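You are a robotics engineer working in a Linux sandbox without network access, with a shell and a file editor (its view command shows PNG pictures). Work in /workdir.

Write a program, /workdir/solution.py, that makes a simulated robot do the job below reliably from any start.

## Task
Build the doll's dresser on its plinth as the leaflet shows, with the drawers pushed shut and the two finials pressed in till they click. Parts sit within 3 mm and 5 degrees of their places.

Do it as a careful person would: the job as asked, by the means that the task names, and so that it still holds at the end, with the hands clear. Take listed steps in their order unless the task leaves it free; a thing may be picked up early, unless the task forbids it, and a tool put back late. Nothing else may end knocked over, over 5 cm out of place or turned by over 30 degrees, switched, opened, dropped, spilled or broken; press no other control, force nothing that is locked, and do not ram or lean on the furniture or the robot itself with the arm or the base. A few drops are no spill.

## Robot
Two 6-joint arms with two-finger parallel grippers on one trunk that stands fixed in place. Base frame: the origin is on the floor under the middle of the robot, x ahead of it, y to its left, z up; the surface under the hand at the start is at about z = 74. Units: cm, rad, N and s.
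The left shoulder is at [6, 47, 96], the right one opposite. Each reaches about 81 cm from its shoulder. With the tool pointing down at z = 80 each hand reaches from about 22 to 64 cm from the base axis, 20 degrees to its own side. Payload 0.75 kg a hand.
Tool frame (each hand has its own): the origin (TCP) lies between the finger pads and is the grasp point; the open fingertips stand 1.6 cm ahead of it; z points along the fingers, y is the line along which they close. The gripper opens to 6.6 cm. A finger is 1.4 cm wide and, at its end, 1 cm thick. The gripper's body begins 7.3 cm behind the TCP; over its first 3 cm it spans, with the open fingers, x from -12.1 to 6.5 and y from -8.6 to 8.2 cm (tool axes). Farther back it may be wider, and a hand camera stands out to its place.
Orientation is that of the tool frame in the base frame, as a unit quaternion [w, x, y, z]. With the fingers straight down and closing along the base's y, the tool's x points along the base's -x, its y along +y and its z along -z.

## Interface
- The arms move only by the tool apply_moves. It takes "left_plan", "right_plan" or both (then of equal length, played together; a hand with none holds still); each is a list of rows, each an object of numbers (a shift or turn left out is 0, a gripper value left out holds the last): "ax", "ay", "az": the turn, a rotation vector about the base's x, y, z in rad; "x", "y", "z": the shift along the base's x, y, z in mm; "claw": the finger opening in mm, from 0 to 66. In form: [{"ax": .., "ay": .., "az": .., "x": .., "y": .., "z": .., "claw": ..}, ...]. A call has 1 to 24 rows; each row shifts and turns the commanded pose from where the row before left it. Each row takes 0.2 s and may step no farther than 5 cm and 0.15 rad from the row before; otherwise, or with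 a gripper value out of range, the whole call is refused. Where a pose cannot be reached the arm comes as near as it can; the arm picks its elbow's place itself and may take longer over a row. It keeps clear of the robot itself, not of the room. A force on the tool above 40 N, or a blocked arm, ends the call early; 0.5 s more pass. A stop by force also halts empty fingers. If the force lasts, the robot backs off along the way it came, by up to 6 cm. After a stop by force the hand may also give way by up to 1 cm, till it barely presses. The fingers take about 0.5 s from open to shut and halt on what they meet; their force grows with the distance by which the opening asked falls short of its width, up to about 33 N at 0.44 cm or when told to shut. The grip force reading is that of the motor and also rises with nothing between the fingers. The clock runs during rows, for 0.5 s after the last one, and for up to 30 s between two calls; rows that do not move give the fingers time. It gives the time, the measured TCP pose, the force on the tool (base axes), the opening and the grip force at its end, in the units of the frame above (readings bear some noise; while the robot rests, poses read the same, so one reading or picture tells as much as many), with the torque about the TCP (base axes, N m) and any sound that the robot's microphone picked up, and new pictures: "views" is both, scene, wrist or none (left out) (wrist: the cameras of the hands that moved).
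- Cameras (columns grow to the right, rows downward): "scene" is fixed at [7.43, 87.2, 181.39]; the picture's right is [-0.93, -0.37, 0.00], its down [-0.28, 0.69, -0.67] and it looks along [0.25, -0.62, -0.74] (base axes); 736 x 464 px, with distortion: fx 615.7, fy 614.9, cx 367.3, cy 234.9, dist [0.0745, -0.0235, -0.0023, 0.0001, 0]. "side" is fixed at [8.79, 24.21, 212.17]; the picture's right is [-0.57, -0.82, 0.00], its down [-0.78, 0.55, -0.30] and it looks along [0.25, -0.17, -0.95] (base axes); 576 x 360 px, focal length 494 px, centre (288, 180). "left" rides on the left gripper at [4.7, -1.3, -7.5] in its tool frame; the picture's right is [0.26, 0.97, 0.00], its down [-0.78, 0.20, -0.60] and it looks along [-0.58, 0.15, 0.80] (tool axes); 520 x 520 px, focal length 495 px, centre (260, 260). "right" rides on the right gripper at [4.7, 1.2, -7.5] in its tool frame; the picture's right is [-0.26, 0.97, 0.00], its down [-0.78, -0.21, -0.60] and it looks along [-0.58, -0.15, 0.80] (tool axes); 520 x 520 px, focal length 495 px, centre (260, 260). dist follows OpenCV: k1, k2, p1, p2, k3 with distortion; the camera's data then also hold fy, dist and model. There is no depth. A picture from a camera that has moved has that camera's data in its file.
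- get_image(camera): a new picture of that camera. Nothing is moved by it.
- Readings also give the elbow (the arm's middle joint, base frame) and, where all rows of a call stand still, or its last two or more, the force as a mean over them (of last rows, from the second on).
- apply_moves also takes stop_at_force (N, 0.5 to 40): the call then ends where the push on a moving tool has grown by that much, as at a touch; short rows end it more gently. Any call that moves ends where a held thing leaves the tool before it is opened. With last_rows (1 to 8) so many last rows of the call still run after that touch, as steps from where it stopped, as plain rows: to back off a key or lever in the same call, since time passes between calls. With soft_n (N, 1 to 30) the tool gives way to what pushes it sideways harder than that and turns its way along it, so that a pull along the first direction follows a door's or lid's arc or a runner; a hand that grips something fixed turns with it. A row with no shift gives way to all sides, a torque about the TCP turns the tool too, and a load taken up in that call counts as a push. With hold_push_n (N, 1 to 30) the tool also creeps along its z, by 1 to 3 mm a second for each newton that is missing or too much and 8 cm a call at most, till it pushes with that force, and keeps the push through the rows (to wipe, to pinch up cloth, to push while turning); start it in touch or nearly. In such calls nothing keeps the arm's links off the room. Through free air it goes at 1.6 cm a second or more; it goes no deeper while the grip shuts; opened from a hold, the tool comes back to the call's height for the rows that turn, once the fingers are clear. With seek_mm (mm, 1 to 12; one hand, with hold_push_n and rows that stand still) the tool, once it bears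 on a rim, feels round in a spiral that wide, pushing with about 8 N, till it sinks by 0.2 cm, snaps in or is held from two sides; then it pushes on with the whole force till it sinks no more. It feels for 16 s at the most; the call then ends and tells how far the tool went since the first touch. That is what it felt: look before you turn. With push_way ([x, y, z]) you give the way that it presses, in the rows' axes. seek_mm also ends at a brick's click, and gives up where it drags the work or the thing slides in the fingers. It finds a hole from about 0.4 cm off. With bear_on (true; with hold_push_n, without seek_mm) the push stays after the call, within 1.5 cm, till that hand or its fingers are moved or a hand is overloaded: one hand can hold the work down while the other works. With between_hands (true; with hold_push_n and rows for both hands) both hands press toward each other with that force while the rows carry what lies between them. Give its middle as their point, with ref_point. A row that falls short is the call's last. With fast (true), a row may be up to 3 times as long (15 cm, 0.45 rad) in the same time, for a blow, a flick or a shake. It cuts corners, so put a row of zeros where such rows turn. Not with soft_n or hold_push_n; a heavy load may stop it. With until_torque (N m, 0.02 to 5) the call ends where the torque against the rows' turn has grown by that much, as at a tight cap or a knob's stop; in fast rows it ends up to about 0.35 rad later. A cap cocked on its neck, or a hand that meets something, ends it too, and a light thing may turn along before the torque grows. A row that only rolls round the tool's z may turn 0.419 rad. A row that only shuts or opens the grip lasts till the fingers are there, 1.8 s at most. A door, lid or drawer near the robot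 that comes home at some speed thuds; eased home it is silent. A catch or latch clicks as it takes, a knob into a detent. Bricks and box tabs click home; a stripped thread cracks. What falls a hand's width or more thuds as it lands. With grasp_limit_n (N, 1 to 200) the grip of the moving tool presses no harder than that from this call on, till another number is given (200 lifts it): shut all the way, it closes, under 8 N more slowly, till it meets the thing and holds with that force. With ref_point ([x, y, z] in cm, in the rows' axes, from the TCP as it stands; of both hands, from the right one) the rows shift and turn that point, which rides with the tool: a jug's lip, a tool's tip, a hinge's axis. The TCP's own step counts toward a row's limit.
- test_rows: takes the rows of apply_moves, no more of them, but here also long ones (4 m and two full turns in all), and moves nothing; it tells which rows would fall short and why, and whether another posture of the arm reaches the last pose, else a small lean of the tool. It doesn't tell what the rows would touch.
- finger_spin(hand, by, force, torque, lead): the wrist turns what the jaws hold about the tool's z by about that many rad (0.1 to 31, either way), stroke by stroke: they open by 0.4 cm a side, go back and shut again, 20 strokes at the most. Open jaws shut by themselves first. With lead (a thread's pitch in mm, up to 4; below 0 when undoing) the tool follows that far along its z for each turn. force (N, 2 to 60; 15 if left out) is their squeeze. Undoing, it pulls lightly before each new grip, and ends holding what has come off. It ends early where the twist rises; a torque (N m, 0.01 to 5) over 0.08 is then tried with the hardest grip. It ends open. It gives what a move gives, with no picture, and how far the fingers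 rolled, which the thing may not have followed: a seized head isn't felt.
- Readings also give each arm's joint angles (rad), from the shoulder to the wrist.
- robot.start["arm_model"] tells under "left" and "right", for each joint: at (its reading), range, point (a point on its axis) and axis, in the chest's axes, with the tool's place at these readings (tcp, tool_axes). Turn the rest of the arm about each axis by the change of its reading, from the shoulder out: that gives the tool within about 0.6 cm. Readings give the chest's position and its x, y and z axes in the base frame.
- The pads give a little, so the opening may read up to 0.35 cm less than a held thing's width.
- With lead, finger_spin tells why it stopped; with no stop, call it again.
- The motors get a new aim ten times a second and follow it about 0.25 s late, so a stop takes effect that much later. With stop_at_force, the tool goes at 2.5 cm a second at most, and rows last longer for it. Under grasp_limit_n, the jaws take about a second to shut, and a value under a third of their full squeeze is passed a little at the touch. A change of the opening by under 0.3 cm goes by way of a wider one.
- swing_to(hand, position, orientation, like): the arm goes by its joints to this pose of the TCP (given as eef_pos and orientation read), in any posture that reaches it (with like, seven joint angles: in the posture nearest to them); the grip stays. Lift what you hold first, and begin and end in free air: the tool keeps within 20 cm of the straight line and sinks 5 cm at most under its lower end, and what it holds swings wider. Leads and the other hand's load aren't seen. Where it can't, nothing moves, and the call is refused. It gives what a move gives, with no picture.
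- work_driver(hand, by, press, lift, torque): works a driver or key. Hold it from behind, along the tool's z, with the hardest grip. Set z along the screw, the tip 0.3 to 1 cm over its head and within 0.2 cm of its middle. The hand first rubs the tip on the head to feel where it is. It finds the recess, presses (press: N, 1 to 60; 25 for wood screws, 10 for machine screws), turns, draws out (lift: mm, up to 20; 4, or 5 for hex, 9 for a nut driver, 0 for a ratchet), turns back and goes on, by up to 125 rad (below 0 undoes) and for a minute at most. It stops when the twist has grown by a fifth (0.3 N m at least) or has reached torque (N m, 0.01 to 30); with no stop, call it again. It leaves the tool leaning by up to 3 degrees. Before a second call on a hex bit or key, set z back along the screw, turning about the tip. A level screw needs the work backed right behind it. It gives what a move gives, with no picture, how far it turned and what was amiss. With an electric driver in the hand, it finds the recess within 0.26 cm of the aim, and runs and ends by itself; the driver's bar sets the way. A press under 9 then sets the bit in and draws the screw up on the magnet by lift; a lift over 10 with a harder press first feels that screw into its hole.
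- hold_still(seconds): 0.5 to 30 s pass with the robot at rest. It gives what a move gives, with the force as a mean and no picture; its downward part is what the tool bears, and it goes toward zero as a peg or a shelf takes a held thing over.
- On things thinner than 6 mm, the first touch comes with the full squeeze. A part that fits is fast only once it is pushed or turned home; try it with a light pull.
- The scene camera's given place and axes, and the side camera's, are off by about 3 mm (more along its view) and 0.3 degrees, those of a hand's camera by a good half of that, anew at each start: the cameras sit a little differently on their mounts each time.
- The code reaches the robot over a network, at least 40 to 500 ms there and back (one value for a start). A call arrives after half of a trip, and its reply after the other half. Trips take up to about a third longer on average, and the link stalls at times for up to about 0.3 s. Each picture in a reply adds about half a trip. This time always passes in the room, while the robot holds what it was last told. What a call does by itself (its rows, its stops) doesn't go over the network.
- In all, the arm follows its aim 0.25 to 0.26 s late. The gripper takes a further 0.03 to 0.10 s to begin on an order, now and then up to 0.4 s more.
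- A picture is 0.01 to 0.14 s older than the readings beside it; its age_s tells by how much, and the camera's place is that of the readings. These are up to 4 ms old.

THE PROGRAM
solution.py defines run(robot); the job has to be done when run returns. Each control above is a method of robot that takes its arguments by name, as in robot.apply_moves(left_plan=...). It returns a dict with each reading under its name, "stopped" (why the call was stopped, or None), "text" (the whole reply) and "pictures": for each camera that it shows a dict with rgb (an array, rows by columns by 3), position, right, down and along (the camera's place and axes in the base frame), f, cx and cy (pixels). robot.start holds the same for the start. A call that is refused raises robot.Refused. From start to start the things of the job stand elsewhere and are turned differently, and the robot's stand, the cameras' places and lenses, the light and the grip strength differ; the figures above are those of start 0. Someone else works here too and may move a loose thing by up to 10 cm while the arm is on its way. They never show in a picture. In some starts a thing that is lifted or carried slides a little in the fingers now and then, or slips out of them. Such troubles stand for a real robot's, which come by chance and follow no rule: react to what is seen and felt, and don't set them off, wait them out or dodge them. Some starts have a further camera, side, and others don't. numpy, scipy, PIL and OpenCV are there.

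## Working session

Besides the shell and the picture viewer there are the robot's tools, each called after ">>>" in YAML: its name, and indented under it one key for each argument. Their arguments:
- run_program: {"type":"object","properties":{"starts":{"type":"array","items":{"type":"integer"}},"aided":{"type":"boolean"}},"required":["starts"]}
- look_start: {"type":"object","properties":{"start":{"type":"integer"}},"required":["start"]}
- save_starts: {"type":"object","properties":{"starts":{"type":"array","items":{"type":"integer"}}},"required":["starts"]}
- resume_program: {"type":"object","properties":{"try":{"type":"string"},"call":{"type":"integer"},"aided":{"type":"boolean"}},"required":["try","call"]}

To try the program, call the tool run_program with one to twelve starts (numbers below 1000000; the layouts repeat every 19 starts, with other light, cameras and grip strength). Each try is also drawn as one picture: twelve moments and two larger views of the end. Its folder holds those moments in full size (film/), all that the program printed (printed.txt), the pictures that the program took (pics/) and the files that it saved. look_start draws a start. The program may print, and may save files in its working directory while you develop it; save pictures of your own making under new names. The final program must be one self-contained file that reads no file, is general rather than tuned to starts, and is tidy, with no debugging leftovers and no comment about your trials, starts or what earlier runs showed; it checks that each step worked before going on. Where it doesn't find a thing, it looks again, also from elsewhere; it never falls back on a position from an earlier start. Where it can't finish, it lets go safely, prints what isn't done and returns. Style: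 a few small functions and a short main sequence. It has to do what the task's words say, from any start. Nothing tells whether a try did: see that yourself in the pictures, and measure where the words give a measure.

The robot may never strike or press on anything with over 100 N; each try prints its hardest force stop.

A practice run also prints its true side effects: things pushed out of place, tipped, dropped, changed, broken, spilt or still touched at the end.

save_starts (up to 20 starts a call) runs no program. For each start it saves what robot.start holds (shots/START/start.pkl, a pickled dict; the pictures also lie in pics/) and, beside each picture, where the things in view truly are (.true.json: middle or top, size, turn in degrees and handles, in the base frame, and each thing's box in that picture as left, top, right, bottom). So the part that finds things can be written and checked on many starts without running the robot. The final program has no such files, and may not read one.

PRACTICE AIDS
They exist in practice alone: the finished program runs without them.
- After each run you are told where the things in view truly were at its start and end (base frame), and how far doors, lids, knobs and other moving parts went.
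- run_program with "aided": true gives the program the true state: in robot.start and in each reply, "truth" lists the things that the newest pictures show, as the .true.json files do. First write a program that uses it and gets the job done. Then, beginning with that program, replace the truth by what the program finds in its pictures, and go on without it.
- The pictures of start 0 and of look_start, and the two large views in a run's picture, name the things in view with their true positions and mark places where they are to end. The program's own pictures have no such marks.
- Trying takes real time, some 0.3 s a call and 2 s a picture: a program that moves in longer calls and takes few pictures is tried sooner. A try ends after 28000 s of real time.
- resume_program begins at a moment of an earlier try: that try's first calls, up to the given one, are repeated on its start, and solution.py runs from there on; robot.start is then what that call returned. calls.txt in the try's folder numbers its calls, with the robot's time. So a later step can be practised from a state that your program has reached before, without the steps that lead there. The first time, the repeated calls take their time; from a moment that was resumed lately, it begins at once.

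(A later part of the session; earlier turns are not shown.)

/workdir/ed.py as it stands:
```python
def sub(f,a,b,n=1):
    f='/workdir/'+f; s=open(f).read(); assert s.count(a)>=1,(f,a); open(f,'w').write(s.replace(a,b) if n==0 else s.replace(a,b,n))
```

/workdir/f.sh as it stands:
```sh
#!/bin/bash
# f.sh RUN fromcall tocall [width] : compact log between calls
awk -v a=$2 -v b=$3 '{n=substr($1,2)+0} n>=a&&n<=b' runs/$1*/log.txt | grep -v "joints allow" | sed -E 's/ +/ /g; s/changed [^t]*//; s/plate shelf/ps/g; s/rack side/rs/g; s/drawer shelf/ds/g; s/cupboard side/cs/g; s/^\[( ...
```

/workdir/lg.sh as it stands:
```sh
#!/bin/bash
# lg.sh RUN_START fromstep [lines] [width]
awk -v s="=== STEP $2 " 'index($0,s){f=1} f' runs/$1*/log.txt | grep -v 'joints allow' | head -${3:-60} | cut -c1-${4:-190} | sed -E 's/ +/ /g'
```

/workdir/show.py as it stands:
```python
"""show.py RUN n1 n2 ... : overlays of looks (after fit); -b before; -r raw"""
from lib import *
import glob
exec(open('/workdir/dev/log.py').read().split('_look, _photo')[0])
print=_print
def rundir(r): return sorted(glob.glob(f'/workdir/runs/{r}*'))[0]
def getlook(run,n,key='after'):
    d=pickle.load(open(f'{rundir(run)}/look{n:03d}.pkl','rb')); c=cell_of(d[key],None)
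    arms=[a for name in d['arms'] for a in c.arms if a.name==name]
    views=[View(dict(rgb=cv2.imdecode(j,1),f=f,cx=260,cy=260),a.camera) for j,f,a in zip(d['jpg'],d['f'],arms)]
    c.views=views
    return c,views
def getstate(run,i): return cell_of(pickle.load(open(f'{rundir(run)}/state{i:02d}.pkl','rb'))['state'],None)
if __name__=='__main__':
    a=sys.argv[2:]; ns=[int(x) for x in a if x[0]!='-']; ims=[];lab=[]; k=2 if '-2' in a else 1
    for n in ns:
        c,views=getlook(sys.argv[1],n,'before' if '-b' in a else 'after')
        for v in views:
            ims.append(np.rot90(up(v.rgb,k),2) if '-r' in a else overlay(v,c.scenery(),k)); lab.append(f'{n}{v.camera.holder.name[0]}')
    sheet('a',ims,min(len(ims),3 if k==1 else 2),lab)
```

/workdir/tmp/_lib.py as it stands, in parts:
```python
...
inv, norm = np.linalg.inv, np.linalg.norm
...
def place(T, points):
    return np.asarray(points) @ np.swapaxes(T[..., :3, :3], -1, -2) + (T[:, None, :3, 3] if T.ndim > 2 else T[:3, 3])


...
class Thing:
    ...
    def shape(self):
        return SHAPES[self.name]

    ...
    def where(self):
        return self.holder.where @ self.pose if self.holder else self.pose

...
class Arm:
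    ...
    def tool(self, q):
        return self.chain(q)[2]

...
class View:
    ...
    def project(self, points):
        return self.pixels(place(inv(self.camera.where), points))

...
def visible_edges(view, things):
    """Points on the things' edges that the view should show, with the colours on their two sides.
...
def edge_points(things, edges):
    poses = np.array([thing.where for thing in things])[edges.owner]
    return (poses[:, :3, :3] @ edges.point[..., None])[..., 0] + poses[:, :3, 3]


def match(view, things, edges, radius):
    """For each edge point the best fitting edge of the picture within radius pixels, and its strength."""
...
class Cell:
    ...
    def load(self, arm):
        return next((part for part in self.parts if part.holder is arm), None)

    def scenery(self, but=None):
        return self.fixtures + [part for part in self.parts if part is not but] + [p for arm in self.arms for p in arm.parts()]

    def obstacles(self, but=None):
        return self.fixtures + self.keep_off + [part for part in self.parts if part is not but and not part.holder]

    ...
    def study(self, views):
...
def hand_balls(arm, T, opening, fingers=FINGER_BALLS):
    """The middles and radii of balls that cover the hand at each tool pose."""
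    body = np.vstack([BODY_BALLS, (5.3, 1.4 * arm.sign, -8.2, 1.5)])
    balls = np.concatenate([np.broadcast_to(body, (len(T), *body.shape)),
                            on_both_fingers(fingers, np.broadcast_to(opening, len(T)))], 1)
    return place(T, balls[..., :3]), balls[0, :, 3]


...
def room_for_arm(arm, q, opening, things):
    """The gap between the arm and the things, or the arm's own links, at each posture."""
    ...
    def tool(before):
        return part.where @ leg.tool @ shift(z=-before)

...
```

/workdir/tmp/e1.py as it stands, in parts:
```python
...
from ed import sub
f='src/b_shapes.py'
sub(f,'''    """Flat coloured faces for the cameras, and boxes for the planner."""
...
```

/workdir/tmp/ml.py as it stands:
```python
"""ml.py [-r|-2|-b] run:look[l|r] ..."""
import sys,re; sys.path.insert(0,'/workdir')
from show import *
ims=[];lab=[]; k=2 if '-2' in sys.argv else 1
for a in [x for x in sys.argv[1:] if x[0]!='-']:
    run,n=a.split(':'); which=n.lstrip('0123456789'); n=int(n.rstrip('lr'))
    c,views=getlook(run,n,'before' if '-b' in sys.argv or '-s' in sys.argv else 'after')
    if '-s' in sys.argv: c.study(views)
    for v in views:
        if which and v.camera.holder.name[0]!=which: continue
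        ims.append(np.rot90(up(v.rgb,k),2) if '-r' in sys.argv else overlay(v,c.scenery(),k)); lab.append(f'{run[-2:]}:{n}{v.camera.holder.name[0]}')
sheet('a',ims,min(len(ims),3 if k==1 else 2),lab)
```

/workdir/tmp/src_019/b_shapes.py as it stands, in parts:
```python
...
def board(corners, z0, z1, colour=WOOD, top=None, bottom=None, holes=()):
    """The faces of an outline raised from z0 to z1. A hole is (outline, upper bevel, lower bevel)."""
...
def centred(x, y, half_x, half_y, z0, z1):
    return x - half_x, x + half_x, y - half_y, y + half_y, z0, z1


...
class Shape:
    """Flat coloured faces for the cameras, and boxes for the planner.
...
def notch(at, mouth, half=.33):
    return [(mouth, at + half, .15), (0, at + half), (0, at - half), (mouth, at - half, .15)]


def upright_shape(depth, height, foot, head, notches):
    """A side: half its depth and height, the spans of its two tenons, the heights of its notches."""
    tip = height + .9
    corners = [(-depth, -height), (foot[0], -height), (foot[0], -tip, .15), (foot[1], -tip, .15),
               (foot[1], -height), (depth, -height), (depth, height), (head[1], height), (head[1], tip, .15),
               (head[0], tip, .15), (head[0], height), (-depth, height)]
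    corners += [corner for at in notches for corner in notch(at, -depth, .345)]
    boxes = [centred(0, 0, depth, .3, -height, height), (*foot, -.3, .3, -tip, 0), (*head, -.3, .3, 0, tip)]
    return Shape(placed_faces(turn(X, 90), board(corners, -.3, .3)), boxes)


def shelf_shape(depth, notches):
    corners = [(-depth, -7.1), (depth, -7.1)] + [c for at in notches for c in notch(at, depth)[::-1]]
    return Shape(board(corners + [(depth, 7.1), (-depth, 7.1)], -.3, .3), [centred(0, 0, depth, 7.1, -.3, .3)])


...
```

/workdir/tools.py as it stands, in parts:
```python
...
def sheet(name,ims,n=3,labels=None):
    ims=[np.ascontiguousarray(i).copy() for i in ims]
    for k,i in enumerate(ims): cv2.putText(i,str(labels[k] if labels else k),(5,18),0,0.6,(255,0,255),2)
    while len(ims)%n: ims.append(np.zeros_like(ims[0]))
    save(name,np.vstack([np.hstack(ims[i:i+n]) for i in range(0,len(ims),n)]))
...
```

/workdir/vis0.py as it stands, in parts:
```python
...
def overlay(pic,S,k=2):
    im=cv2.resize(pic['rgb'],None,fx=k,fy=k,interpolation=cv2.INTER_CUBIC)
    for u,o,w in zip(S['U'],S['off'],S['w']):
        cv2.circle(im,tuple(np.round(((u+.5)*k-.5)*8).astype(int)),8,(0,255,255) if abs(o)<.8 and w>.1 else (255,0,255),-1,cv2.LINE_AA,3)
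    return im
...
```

View /workdir/tmp/a.png

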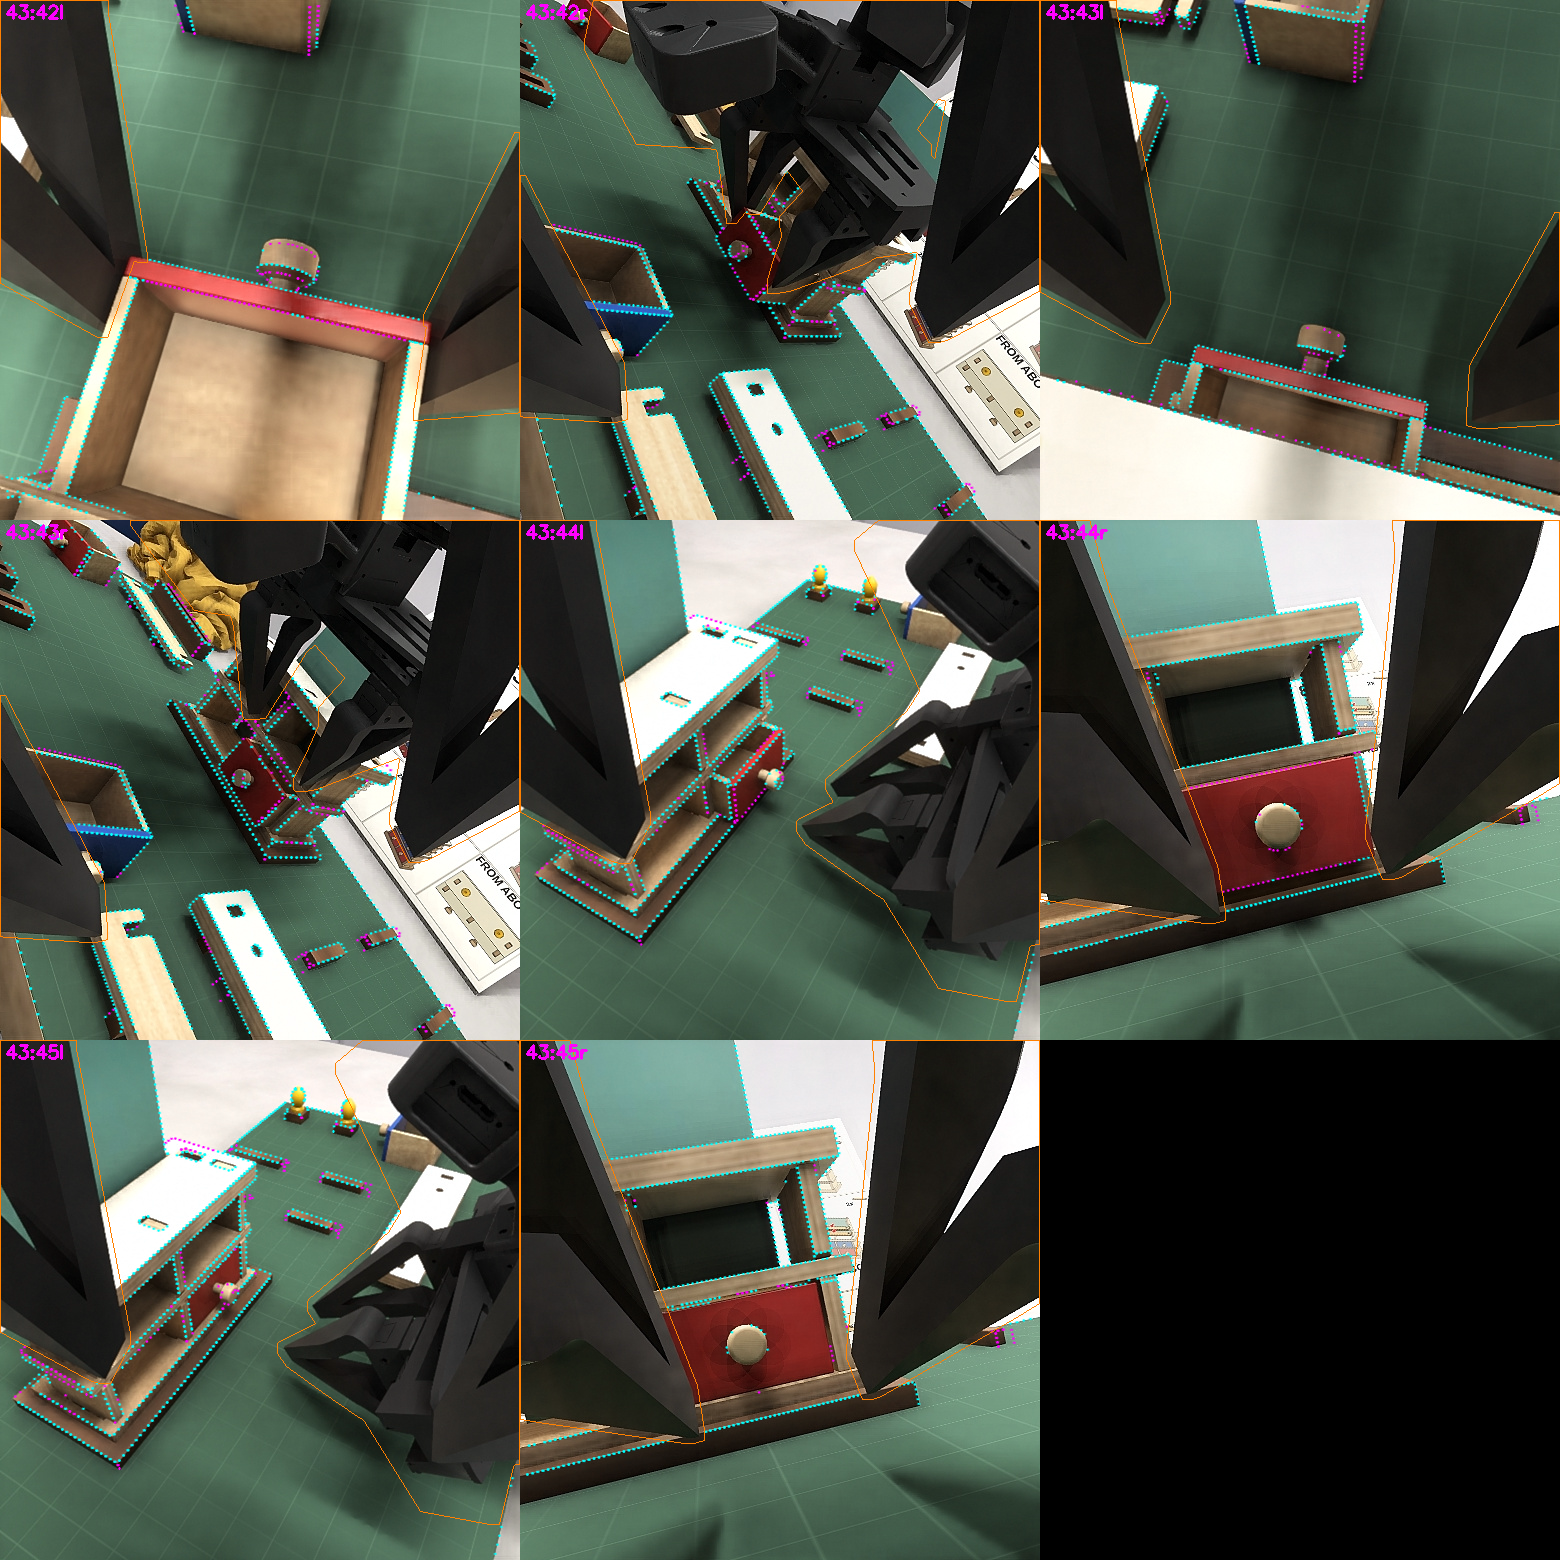

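```bash
cd /workdir && cat > tmp/t74.py <<'E'
import sys; sys.path.insert(0,'/workdir')
from show import *
run,n=sys.argv[1].split(':'); n=int(n)
c,v=getlook(run,n)
M=pickle.load(open(rundir(run)+'/moves.pkl','rb'))
k=[i for i,m in enumerate(M) if m[0]=='look'][n-1]
for m in M[k+1:k+1+int(sys.argv[2])]:
    if m[0]!='move': continue
    a=[a for a in c.arms if a.name==m[1]][0]; q=m[5]+m[6][:6]; T=a.tool(q)
    print(m[1],m[9],q,T[:3,3],m[10],'room',room_for_arm(a,q[None],6.5,c.obstacles()))
    for p in c.obstacles():
        g=room_for_arm(a,q[None],6.5,[p])[0]
        if g<1.6:
            pts=place(inv(T)@p.where,p.shape.points); B,R=hand_balls(a,np.eye(4)[None],6.5); d=(norm(pts[:,None]-B[0],axis=2)-R).min(1)
            print('    ',p.name,p.where[:3,3],round(g,2),pts[np.argsort(d)[:3]].round(1).tolist())
E
python3 tmp/t74.py 019_start43:47 4; python3 tmp/t74.py 019_start43:46 4 | tail -8; python3 - <<'E'
from show import *
c,v=getlook('019_start43',47)
for p in c.parts: print(p.name,p.where[:3,3])
E
```

```text
left take [ 0.68  0.32  2.19 -0.99  0.55  1.85] [-6.99 27.4   5.07] [-3.5, 1.7, 16.8] room [0.32]
     rack side [-16.6  31.5   5.1] 1.31 [[3.6, 7.1, -7.9], [3.8, 6.6, -8.0], [3.5, 6.9, -6.8]]
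     red drawer [-5.79 28.3   1.52] 0.32 [[0.9, 3.2, 1.8], [0.9, 3.2, 1.8], [0.2, 3.2, 2.3]]
left take [ 0.67  0.31  2.19 -0.97  0.54  1.83] [-7.22 27.38  5.04] [-5.3, 2.4, 19.6] room [0.27]
     rack side [-16.6  31.5   5.1] 1.17 [[3.5, 7.1, -7.8], [3.6, 6.5, -7.9], [3.3, 6.8, -6.7]]
     red drawer [-5.79 28.3   1.52] 0.27 [[0.6, 3.1, 1.9], [0.6, 3.1, 1.9], [1.0, 3.1, 1.7]]
left take [ 0.67  0.31  2.19 -0.98  0.55  1.84] [-7.08 27.37  5.04] [-4.8, 1.9, 22.1] room [0.27]
     rack side [-16.6  31.5   5.1] 1.26 [[3.5, 7.1, -7.9], [3.7, 6.6, -8.0], [3.4, 6.9, -6.8]]
     red drawer [-5.79 28.3   1.52] 0.27 [[0.8, 3.2, 1.8], [0.8, 3.2, 1.8], [0.1, 3.2, 2.3]]
left take [ 0.68  0.31  2.2  -1.    0.54  1.85] [-7.07 27.38  5.05] [-5.3, 1.3, 30.2] room [0.28]
     rack side [-16.6  31.5   5.1] 1.26 [[3.6, 7.0, -8.0], [3.7, 6.5, -8.1], [3.5, 6.8, -6.8]]
     red drawer [-5.79 28.3   1.52] 0.28 [[0.8, 3.2, 1.8], [0.8, 3.2, 1.8], [0.1, 3.2, 2.2]]
     red drawer [-5.82 28.29  1.52] 0.36 [[0.3, 2.9, 1.5], [0.3, 2.9, 1.5], [0.6, 2.9, 1.3]]
left take [ 0.67  0.33  2.21 -0.97  0.53  1.85] [-7.79 27.76  4.07] [-5.6, 3.6, 3.9] room [0.27]
     rack side [-16.6  27.    5.1] 1.53 [[3.9, 2.2, -8.0], [4.0, 2.4, -9.1], [4.1, 1.6, -8.1]]
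     rack side [-16.6  31.5   5.1] 0.27 [[2.7, 6.7, -8.3], [2.9, 6.1, -8.4], [2.6, 6.4, -7.2]]
     red drawer [-5.82 28.29  1.52] 0.32 [[0.1, -2.9, 1.1], [-0.2, -2.9, 1.3], [-0.2, -2.9, 1.3]]
left take [ 0.65  0.37  2.18 -1.03  0.51  1.88] [-6.48 27.84  3.41] [-2.0, 2.7, 11.1] room [0.28]
     rack side [-16.6  31.5   5.1] 0.84 [[3.3, 6.7, -8.5], [3.4, 6.1, -8.6], [3.4, 6.9, -9.6]]
     red drawer [-5.82 28.29  1.52] 0.28 [[0.3, 3.0, 1.2], [-0.1, 3.0, 0.5], [0.6, 3.0, 0.1]]
plinth [0.  0.  0.7]
drawer shelf [-0.35  0.    4.92]
worktop [0.  0.  8.9]
back panel [2.23 0.   8.9 ]
cornice [-11.  -18.2   1.3]
cupboard side [-0.35 -6.2   4.9 ]
cupboard side [-0.35  0.    4.9 ]
cupboard side [-0.35  6.2   4.9 ]
rack side [-16.6  27.    5.1]
rack side [-16.6  31.5   5.1]
plate shelf [-17.5 -18.2   1.1]
plate shelf [ 0.89 21.53  1.1 ]
finial [  0.5 -30.8   1.8]
finial [  6.  -30.8   1.8]
red drawer [-5.79 28.3   1.52]
red drawer [-0.95 -3.1   2.93]
blue drawer [ -5.99 -29.96   1.53]
blue drawer [-18.37  -6.83   1.53]
```

```bash
cd /workdir && grep -n "STEP 1[456] \|PRINT" runs/019_start53/log.txt runs/019_start41/log.txt | cut -c10-150; ./lg.sh 019_start53 15 300 | grep -v " move " | head -50 | sed -E 's/changed [^t]*//; s/^\[([0-9]+) [0-9]+s\]/\1/; s/true-est/T/' | cut -c1-150
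```

```text
start53/log.txt:395:[413 1078s] PRINT Trying again: the blue drawer has shifted in the fingers.
start53/log.txt:617:[631 1642s] === STEP 14 cornice
start53/log.txt:644:[659 1729s] === STEP 15 finial
start53/log.txt:665:[678 1789s] === STEP 16 finial
start53/log.txt:685:[688 1822s] PRINT Trying again: the plate shelf is not in its joints.
start53/log.txt:701:[698 1848s] PRINT Trying again: the plate shelf is not in its joints.
start53/log.txt:808:[753 2060s] PRINT Trying again: the plate shelf is not where it was.
start53/log.txt:828:[774 2119s] === STEP 15 finial
start53/log.txt:960:[845 2380s] PRINT Trying again: the finial is not to be seen in the right hand.
start53/log.txt:982:[854 2415s] PRINT Trying again: the finial is not to be seen in the right hand.
start53/log.txt:1042:[899 2539s] PRINT Trying again: the finial is not to be seen in the right hand.
start53/log.txt:1051:[906 2561s] PRINT Trying again: there is no room to lay the finial down.
start53/log.txt:1060:[915 2589s] PRINT Trying again: there is no room to lay the finial down.
start53/log.txt:1069:[924 2615s] PRINT Trying again: there is no room to lay the finial down.
start53/log.txt:1095:[951 2703s] PRINT Not done: plate shelf, finial, finial.
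start41/log.txt:180:[181 464s] PRINT Trying again: the back panel is not where it was.
start41/log.txt:326:[338 898s] PRINT Trying again: the blue drawer is not to be seen in the left hand.
start41/log.txt:556:[587 1593s] PRINT Trying again: the plate shelf is not in its joints.
start41/log.txt:622:[648 1749s] === STEP 14 cornice
start41/log.txt:645:[673 1823s] === STEP 15 finial
start41/log.txt:667:[692 1879s] === STEP 16 finial
start41/log.txt:678:[702 1934s] PRINT Trying again: the finial is not to be seen in the right hand.
start41/log.txt:696:[721 2004s] PRINT Trying again: the finial is not where it was.
start41/log.txt:732:[752 2154s] PRINT Trying again: the finial is not to be seen in the right hand.
start41/log.txt:773:[799 2363s] PRINT The dresser is built.
659 === STEP 15 finial
659 take finial at [ 0.5 -30.8 1.8] right w1.4 at [0. 0. 0.3] z[ 0.81 0. -0.59] cam[-0.6 0. -0.8]
661 look115 r +1.7 -3.0 -1.1|-0.4 +0.7 -0.0 all 171/188
661 finial 30/39 at [ 0.5 -30.79 1.8 ] [-0.1 0. 0. ] T +0.0 -0.1 -0.0 yaw 0 tilt 0
665 fit_in finial to [ 0.8 -4. 19.1]
670 look116 l +1.5 +0.5 -0.1|-0.3 -0.1 +0.2 r -4.2 +2.2 -1.6|-0.2 +0.2 +0.4 all 732/869
670 finial 10/18 togo 2.09 off -2.6 +1.3 +21.0|+0.2 -0.3 +0.3 T +0.6 -0.3 +0.0 yaw 40 tilt 1
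670 pass_gate 0.9
heard: snap' 
673 let_go 
676 seat 
678 look117 l -0.1 -0.1 -0.0|-0.0 -0.0 -0.1 r -0.2 +0.4 -0.1|+0.1 -0.0 -0.0 all 684/884 MISSED plate shelf 29/103
678 finial 29/39 togo 0.01 off +0.4 +0.1 +0.2|+0.1 +0.2 -0.0 T -0.4 -1.1 +0.8 yaw 40 tilt 0
678 === STEP 16 finial
678 inspect 
678 view_dresser 
682 look118 l -0.7 +1.5 -0.7|+0.3 -0.0 +0.0 r +0.5 -1.2 -0.1|-0.1 -0.2 -0.4 all 1928/2243
682 finial 9/12 at [ 0.81 -4.03 19.12] [0.1 0. 0. ] T -0.1 -0.7 +0.8 yaw 40 tilt 0
682 mate plate shelf [ 0.8 0. 12.15] 192/203 off -1.2 -0.4 -0.8|-0.1 -0.9 +0.2 T -0.8 -0.6 +0.3 yaw 0 tilt 0
682 REFOUND plate shelf 96/179 -> 150/204 by -6.9 +1.3 +1.1|-0.1 +0.8 -0.1 T +7.2 -1.6 -1.3 yaw 0 tilt 0
682 search ['finial'] -> []
682 search ['finial'] -> []
682 seat 
684 look119 l -0.6 -0.1 -0.3|-0.0 +0.0 -0.1 r -0.2 +1.2 +2.5|+0.3 -0.2 +0.1 all 1957/2231
684 plate shelf 108/178 at [ 0.3 -0.06 14.96] [-0.1 0.6 -0. ] T +5.0 +0.6 -0.6 yaw 0 tilt 0
684 mate plate shelf [ 0.8 0. 12.15] 192/204 off -1.3 -0.6 -1.1|-0.1 -1.1 +0.2 T -0.7 -0.4 +0.6 yaw 0 tilt 0
684 view_dresser 
688 look120 l +0.6 +0.3 +0.4|+0.1 -0.1 +0.1 r +0.3 -0.9 -2.5|-0.3 +0.1 -0.1 all 1874/2165 MISSED cornice 29/89
688 plate shelf 48/126 at [ 0.43 0.07 14.97] [-0. 0.7 -0. ] T +3.7 -0.7 -0.7 yaw 0 tilt 0
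688 mate plate shelf [ 0.8 0. 12.15] 188/202 off -1.1 -0.5 -0.8|-0.1 -1.0 +0.1 T -0.9 -0.5 +0.3 yaw 0 tilt 0
688 search ['finial', 'plate shelf'] -> ['plate shelf [ 0.59 0.08 14.94] [-0. -0. 1.] T +2.1 -0.8 -0.4 yaw 0 tilt 0']
688 search ['finial'] -> []
688 MISHAP in seat the plate shelf is not in its joints
688 PRINT Trying again: the plate shelf is not in its joints.
688 === STEP 13 plate shelf
688 recover 
688 inspect 
688 view_dresser 
692 look121 l -0.0 -0.1 +0.0|-0.0 +0.0 +0.0 r -0.1 -0.3 -0.5|-0.1 +0.1 -0.1 all 1944/2217
692 seat 
694 look122 l -0.3 +0.3 -0.8|+0.0 +0.1 +0.0 r -0.4 +0.2 +0.9|+0.1 -0.0 +0.0 all 1901/2190
694 plate shelf 70/150 togo 0.08 off -1.1 +0.2 -0.3|-0.1 +0.2 +0.1 T +1.1 -0.2 -0.2 yaw 0 tilt 0
694 mate plate shelf [ 0.8 0. 12.15] 187/202 off -1.2 -0.5 -0.9|-0.1 -1.0 +0.2 T -0.8 -0.5 +0.4 yaw 0 tilt 0
694 view_dresser 
698 look123 l +0.1 -0.3 +0.7|-0.0 -0.1 -0.1 r +0.2 -0.2 -0.9|-0.1 -0.0 +0.0 all 1911/2212 MISSED cornice 30/93
698 plate shelf 80/153 togo 0.03 off -0.7 +0.4 -0.1|-0.1 +0.3 -0.0 T +0.7 -0.4 -0.4 yaw 0 tilt 0
698 mate plate shelf [ 0.8 0. 12.15] 195/204 off -1.2 -0.2 -0.7|-0.1 -0.9 +0.2 T -0.8 -0.8 +0.2 yaw 0 tilt 0
698 REFOUND plate shelf 80/153 -> 185/298 by -21.0 -0.1 -1.0|+0.0 -3.1 +0.1 T +21.6 -0.2 +0.7 yaw 0 tilt 0
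698 MISHAP in seat the plate shelf is not in its joints
698 PRINT Trying again: the plate shelf is not in its joints.
```

```bash
cd /workdir && python3 tmp/ml.py -2 019_start53:118 019_start53:123
```

```text
(no output)
```

View /workdir/tmp/a.png

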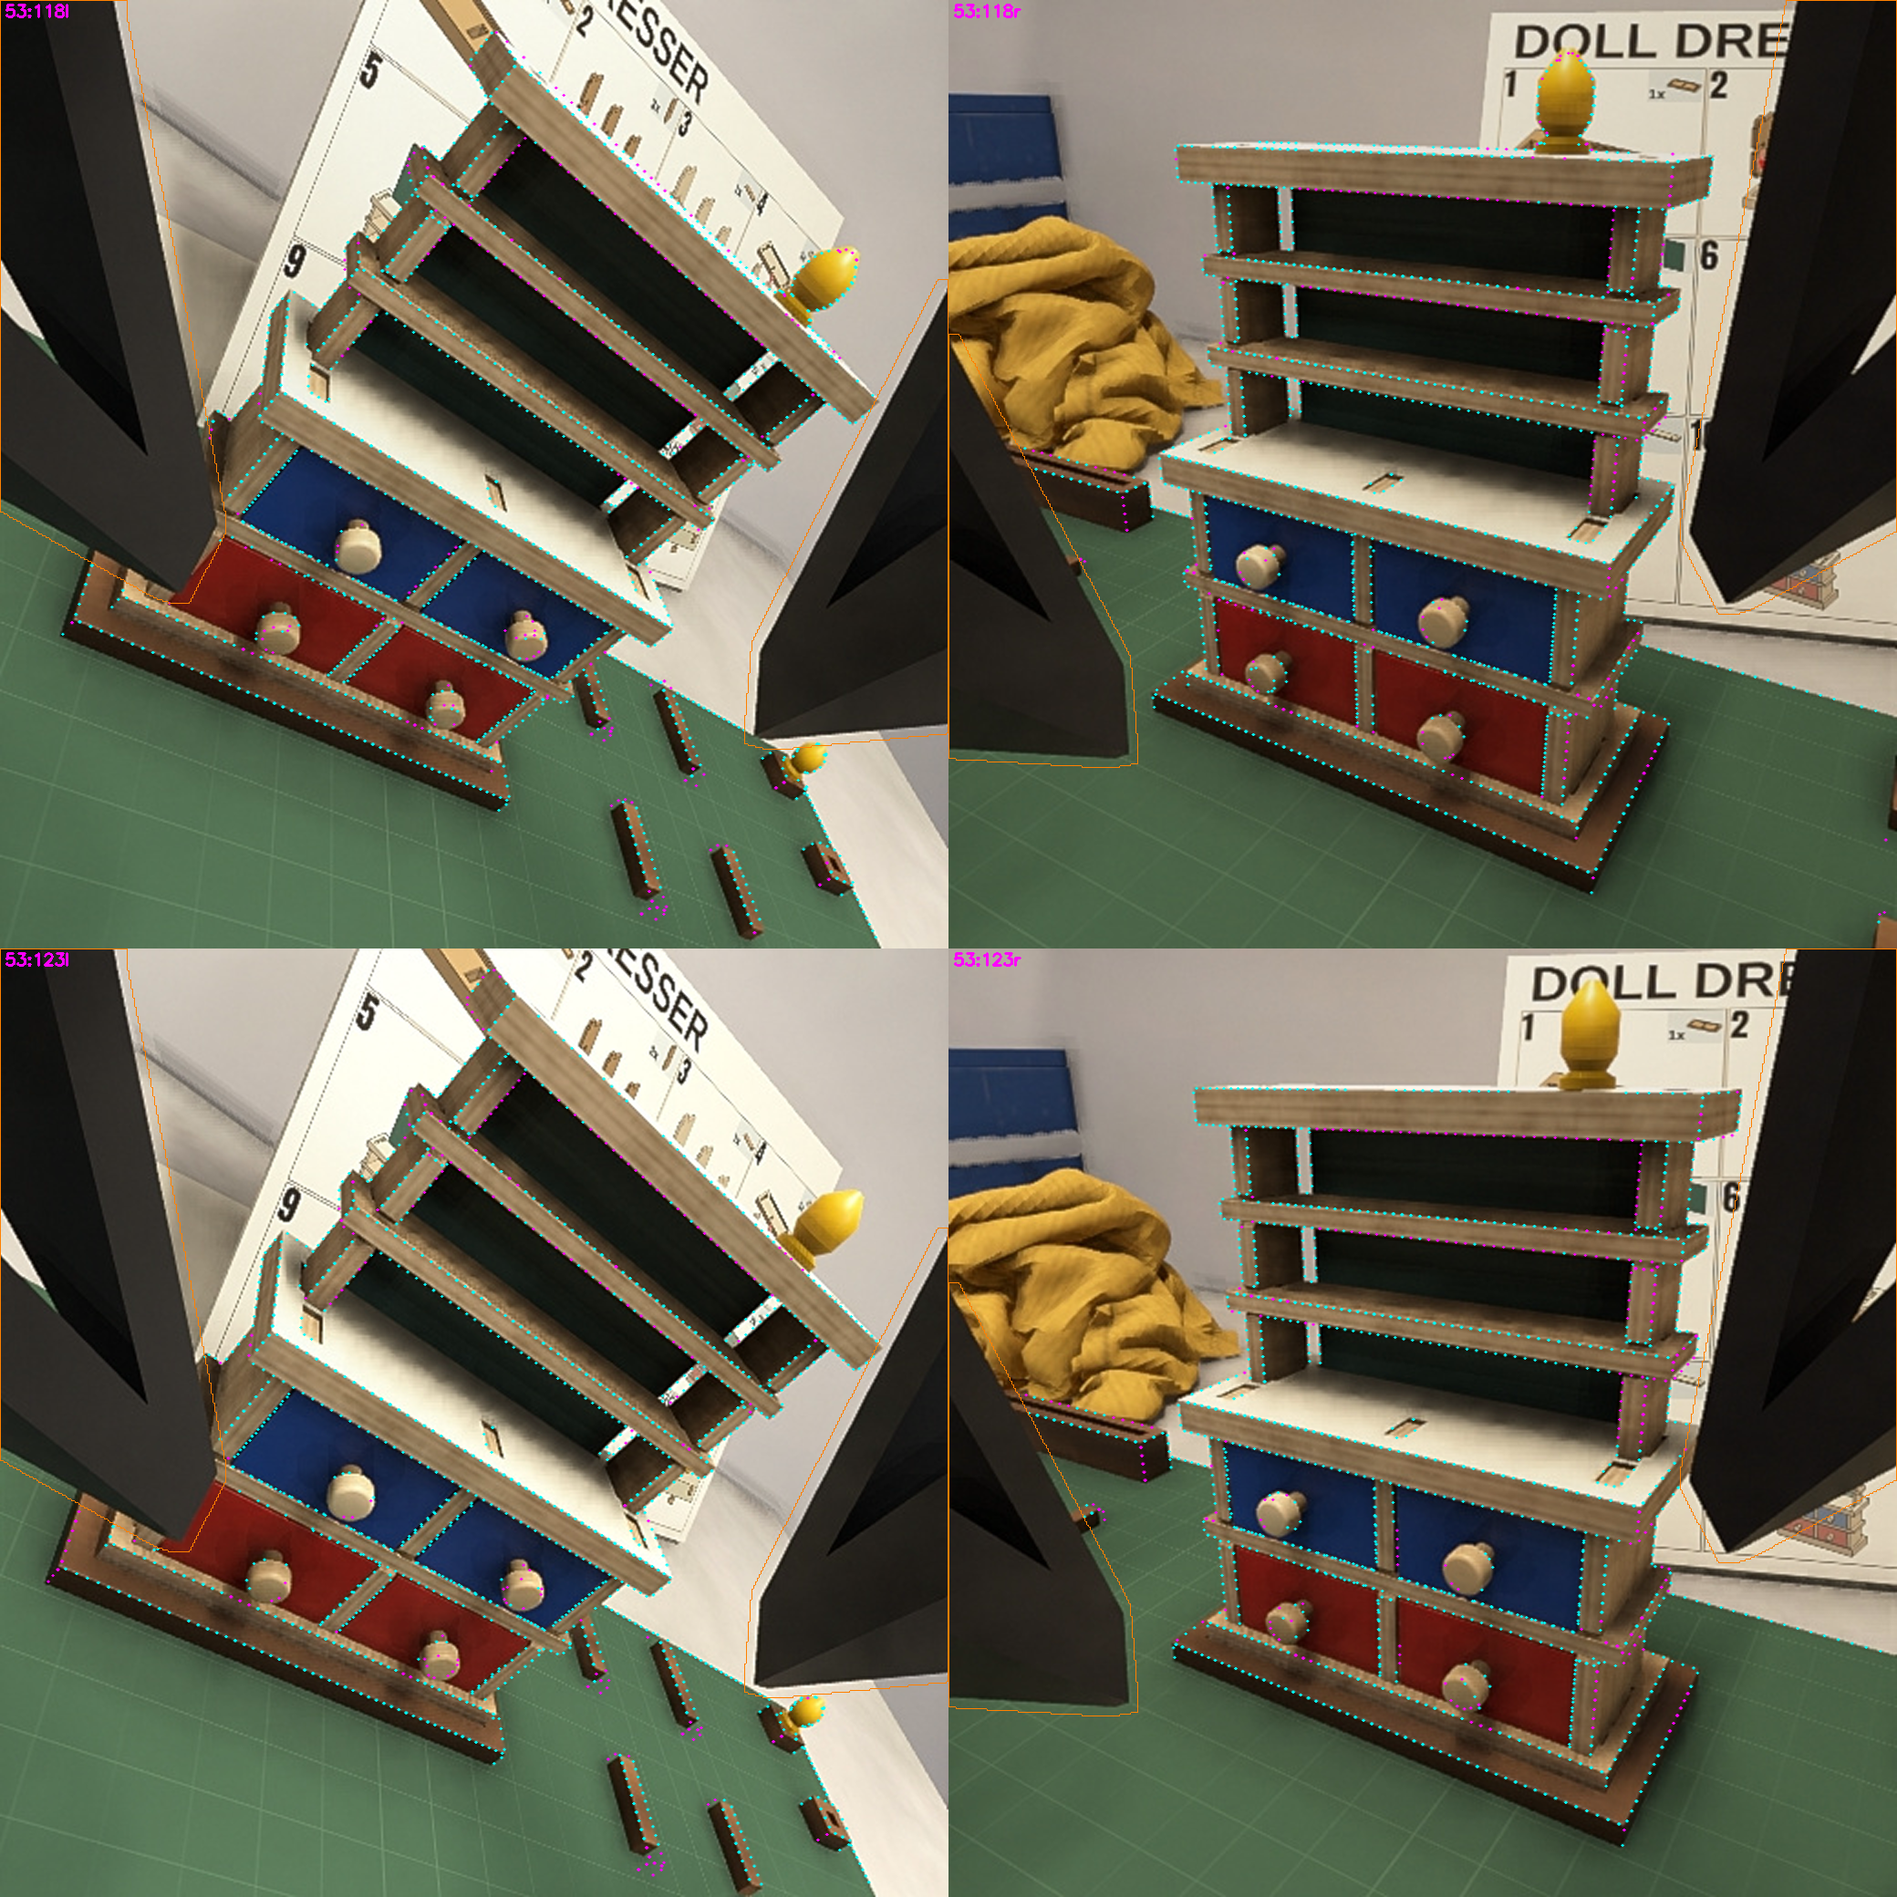

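```bash
cd /workdir && python3 - <<'E'
from ed import sub
sub('src/b_shapes.py','''    return Shape(board(corners + [(depth, 7.1), (-depth, 7.1)], -.3, .3), [centred(0, 0, depth, 7.1, -.3, .3)])''','''    return Shape(board(corners + [(depth, 7.1), (-depth, 7.1)], -.28, .28), [centred(0, 0, depth, 7.1, -.28, .28)])''')
sub('src/b_shapes.py','notch(at, -depth, .345)','notch(at, -depth, .34)')
E
cat > tmp/t75.py <<'E'
import sys; sys.path.insert(0,'/workdir')
from show import *
run,n=sys.argv[1].split(':'); c,views=getlook(run,int(n),'before'); c.study(views)
print([(p.name,round(p.edges_found),round(p.edges_in_view)) for p in c.parts])
th=c.scenery(); ims=[]
for v in views:
    e=visible_edges(v,th); t,w=match(v,th,e,3); at=v.project(edge_points(th,e)); m=((t-at)*e.normal).sum(1)
    for i,p in enumerate(th):
        if p.name==sys.argv[2] and p.goal is not None:
            k=e.owner==i
            key=[(round(a[0],1),round(a[2],1)) for a in e.point[k]]
            for kk in sorted(set(key)):
                s=np.array([x==kk for x in key])
                if s.sum()>8: print(v.camera.holder.name,p.where[2,3].round(1),kk,s.sum(),'miss',np.median(m[k][s]).round(2),'w',np.median(w[k][s]).round(2),'clar',e.clarity[k][s].mean().round(2),'hit',((abs(m[k][s])<1.3)&(w[k][s]>.05)).mean().round(2))
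    o=overlay(v,th,4,False); x,y=(v.project(np.array([.8,0,15.5]))*4).astype(int); ims.append(np.rot90(o[max(y-400,0):y+400,max(x-500,0):x+500],2))
sheet('a',ims[-1:],1,['a'])
E
python3 tmp/t75.py 019_start53:118 "plate shelf"
```

```text
[('plinth', 117, 131), ('drawer shelf', 132, 140), ('worktop', 395, 396), ('back panel', 10, 10), ('cornice', 47, 114), ('cupboard side', 65, 72), ('cupboard side', 68, 71), ('cupboard side', 49, 52), ('rack side', 51, 76), ('rack side', 61, 76), ('plate shelf', 181, 203), ('plate shelf', 105, 176), ('finial', 9, 12), ('finial', 16, 16), ('red drawer', 43, 54), ('blue drawer', 62, 67), ('blue drawer', 67, 76), ('red drawer', 34, 39)]
left 12.1 (np.float64(-1.2), np.float64(-0.3)) 45 miss 1.0 w 0.21 clar 0.82 hit 0.84
left 12.1 (np.float64(-1.2), np.float64(0.3)) 94 miss 0.01 w 0.43 clar 0.59 hit 1.0
left 14.9 (np.float64(-1.2), np.float64(-0.3)) 50 miss 0.38 w 0.06 clar 0.75 hit 0.48
left 14.9 (np.float64(-1.2), np.float64(0.3)) 87 miss 0.01 w 0.27 clar 0.53 hit 0.86
right 12.1 (np.float64(-1.2), np.float64(-0.3)) 45 miss 1.14 w 0.21 clar 0.82 hit 0.67
right 12.1 (np.float64(-1.2), np.float64(0.3)) 95 miss -0.01 w 0.36 clar 0.6 hit 0.98
right 14.9 (np.float64(-1.2), np.float64(-0.3)) 46 miss 0.46 w 0.05 clar 0.77 hit 0.28
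right 14.9 (np.float64(-1.2), np.float64(0.3)) 88 miss 0.0 w 0.17 clar 0.52 hit 0.94
```

View /workdir/tmp/a.png

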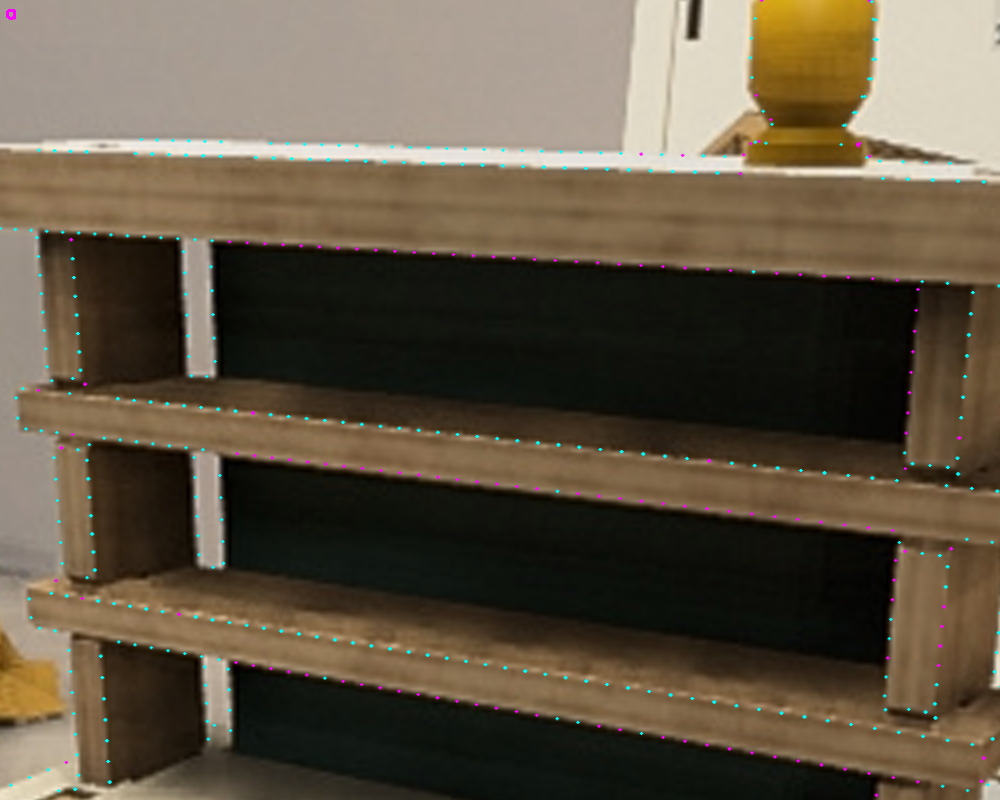

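```bash
cd /workdir && ./f.sh 019_start41 692 800 150 | grep -v " move " | head -48
```

```text
692 look120 l -0.1 +0.1 -0.2|-0.0 +0.1 -0.0 r -0.4 -0.2 -0.2|-0.1 -0.1 +0.0 all 1031/1155
692 finial 38/50 togo 0.02 off -0.2 +0.1 +0.4|-0.2 +0.1 -0.0 T +1.2 -0.1 +0.6 yaw 41 tilt 0
692 === STEP 16 finial
692 take finial at [ 6. -30.8 1.8] right w1.4 at [0. 0. 0.1] z[ 0.87 -0. -0.5 ] cam[-0.5 0. -0.9]
694 look121 r +1.0 +1.4 +0.3|+0.1 +0.1 +0.5 all 127/161
694 finial 21/33 at [ 5.94 -30.83 1.79] [-0.2 0. 0. ] T -50.4 +268.3 +174.1 yaw 41 tilt 0
698 lay_down [-17. -7. 0.72] [[-0.0, 0.5, -0.9], [-0.0, -0.9, -0.5], [-1.0, 0.0, 0.0]]
702 look122 r +2.2 -0.7 -0.2|-0.2 -0.3 +0.1 all 34/83
702 finial 27/76 at [-16.59 -6.81 4.36] [ 110. 28.9 -111. ] T +170.9 +26.1 +148.4 yaw 41 tilt 0
702 MISHAP in lay_down the finial is not to be seen in the right hand
702 PRINT Trying again: the finial is not to be seen in the right hand.
702 recover 
704 look123 l +2.6 +1.7 -0.4|+0.1 -0.1 +0.6 r -1.3 -0.1 -4.8|-0.2 +0.3 +0.1 all 781/925
704 finial 37/90 at [-16.72 -6.82 3.9 ] [ 109.4 29. -111.2] T +172.2 +26.2 +153.0 yaw 41 tilt 0
708 look124 l -1.7 -1.6 +1.6|-0.6 +0.0 -0.5 r +0.2 +0.4 +0.7|+0.2 +0.1 -0.1 all 319/461
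708 finial 41/101 at [-16.75 -6.75 3.89] [ 109.6 29.1 -110.8] T +172.5 +25.5 +153.1 yaw 41 tilt 0
708 put_aside 
708 lay_down [-17. -30. 1.64] [[0.5, -0.3, 0.8], [0.2, 0.9, 0.3], [-0.9, -0.0, 0.5]]
713 let_go 
716 take finial at [-16.96 -29.99 1.64] left w1.4 at [0. 0. 0.6] z[ 0.75 -0.63 -0.21] cam[ 0.2 -0.1 1. ]
721 look125 l +5.5 -1.7 +6.1|-0.8 -0.4 +0.4 all 67/140 MISSED finial 0/73
721 finial 0/73 at [-16.89 -30.01 1.64] [-10.1 58.6 17.7] T +173.9 +258.1 +175.6 yaw 41 tilt 0
721 search ['finial'] -> []
721 MISHAP in take the finial is not where it was
721 PRINT Trying again: the finial is not where it was.
721 recover 
724 look_down_on -7 22
726 look126 l -2.8 -0.7 -3.3|+0.0 +0.4 -0.3 all 577/631
726 search ['finial'] -> []
726 look_down_on -7 -24
728 look127 r +3.7 -1.0 +1.4|-0.4 +0.1 +0.6 all 307/463
728 search ['finial'] -> []
728 look_down_on -9 3
730 look128 l +1.1 +0.6 +1.7|+0.0 -0.0 +0.1 all 823/914
730 search ['finial'] -> []
730 look_down_on -7 -8
732 look129 l -0.3 +0.2 +1.3|+0.0 +0.1 +0.1 all 601/713
732 search ['finial'] -> []
732 look_down_on 4 20
734 look130 l +0.7 +0.1 -2.5|-0.1 +0.1 +0.0 all 330/365
734 search ['finial'] -> []
734 look_down_on 4 -20
736 look131 r -0.1 +1.3 +1.1|+0.2 +0.1 +0.0 all 245/338
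736 search ['finial'] -> []
736 look_down_on -18 26
738 look132 l +0.1 +0.1 -0.2|+0.1 -0.1 -0.2 all 452/486
738 search ['finial'] -> []
738 look_down_on -18 -26
```

```bash
cd /workdir && python3 tmp/ml.py -2 019_start41:121 019_start41:122 019_start41:124
```

```text
(no output)
```

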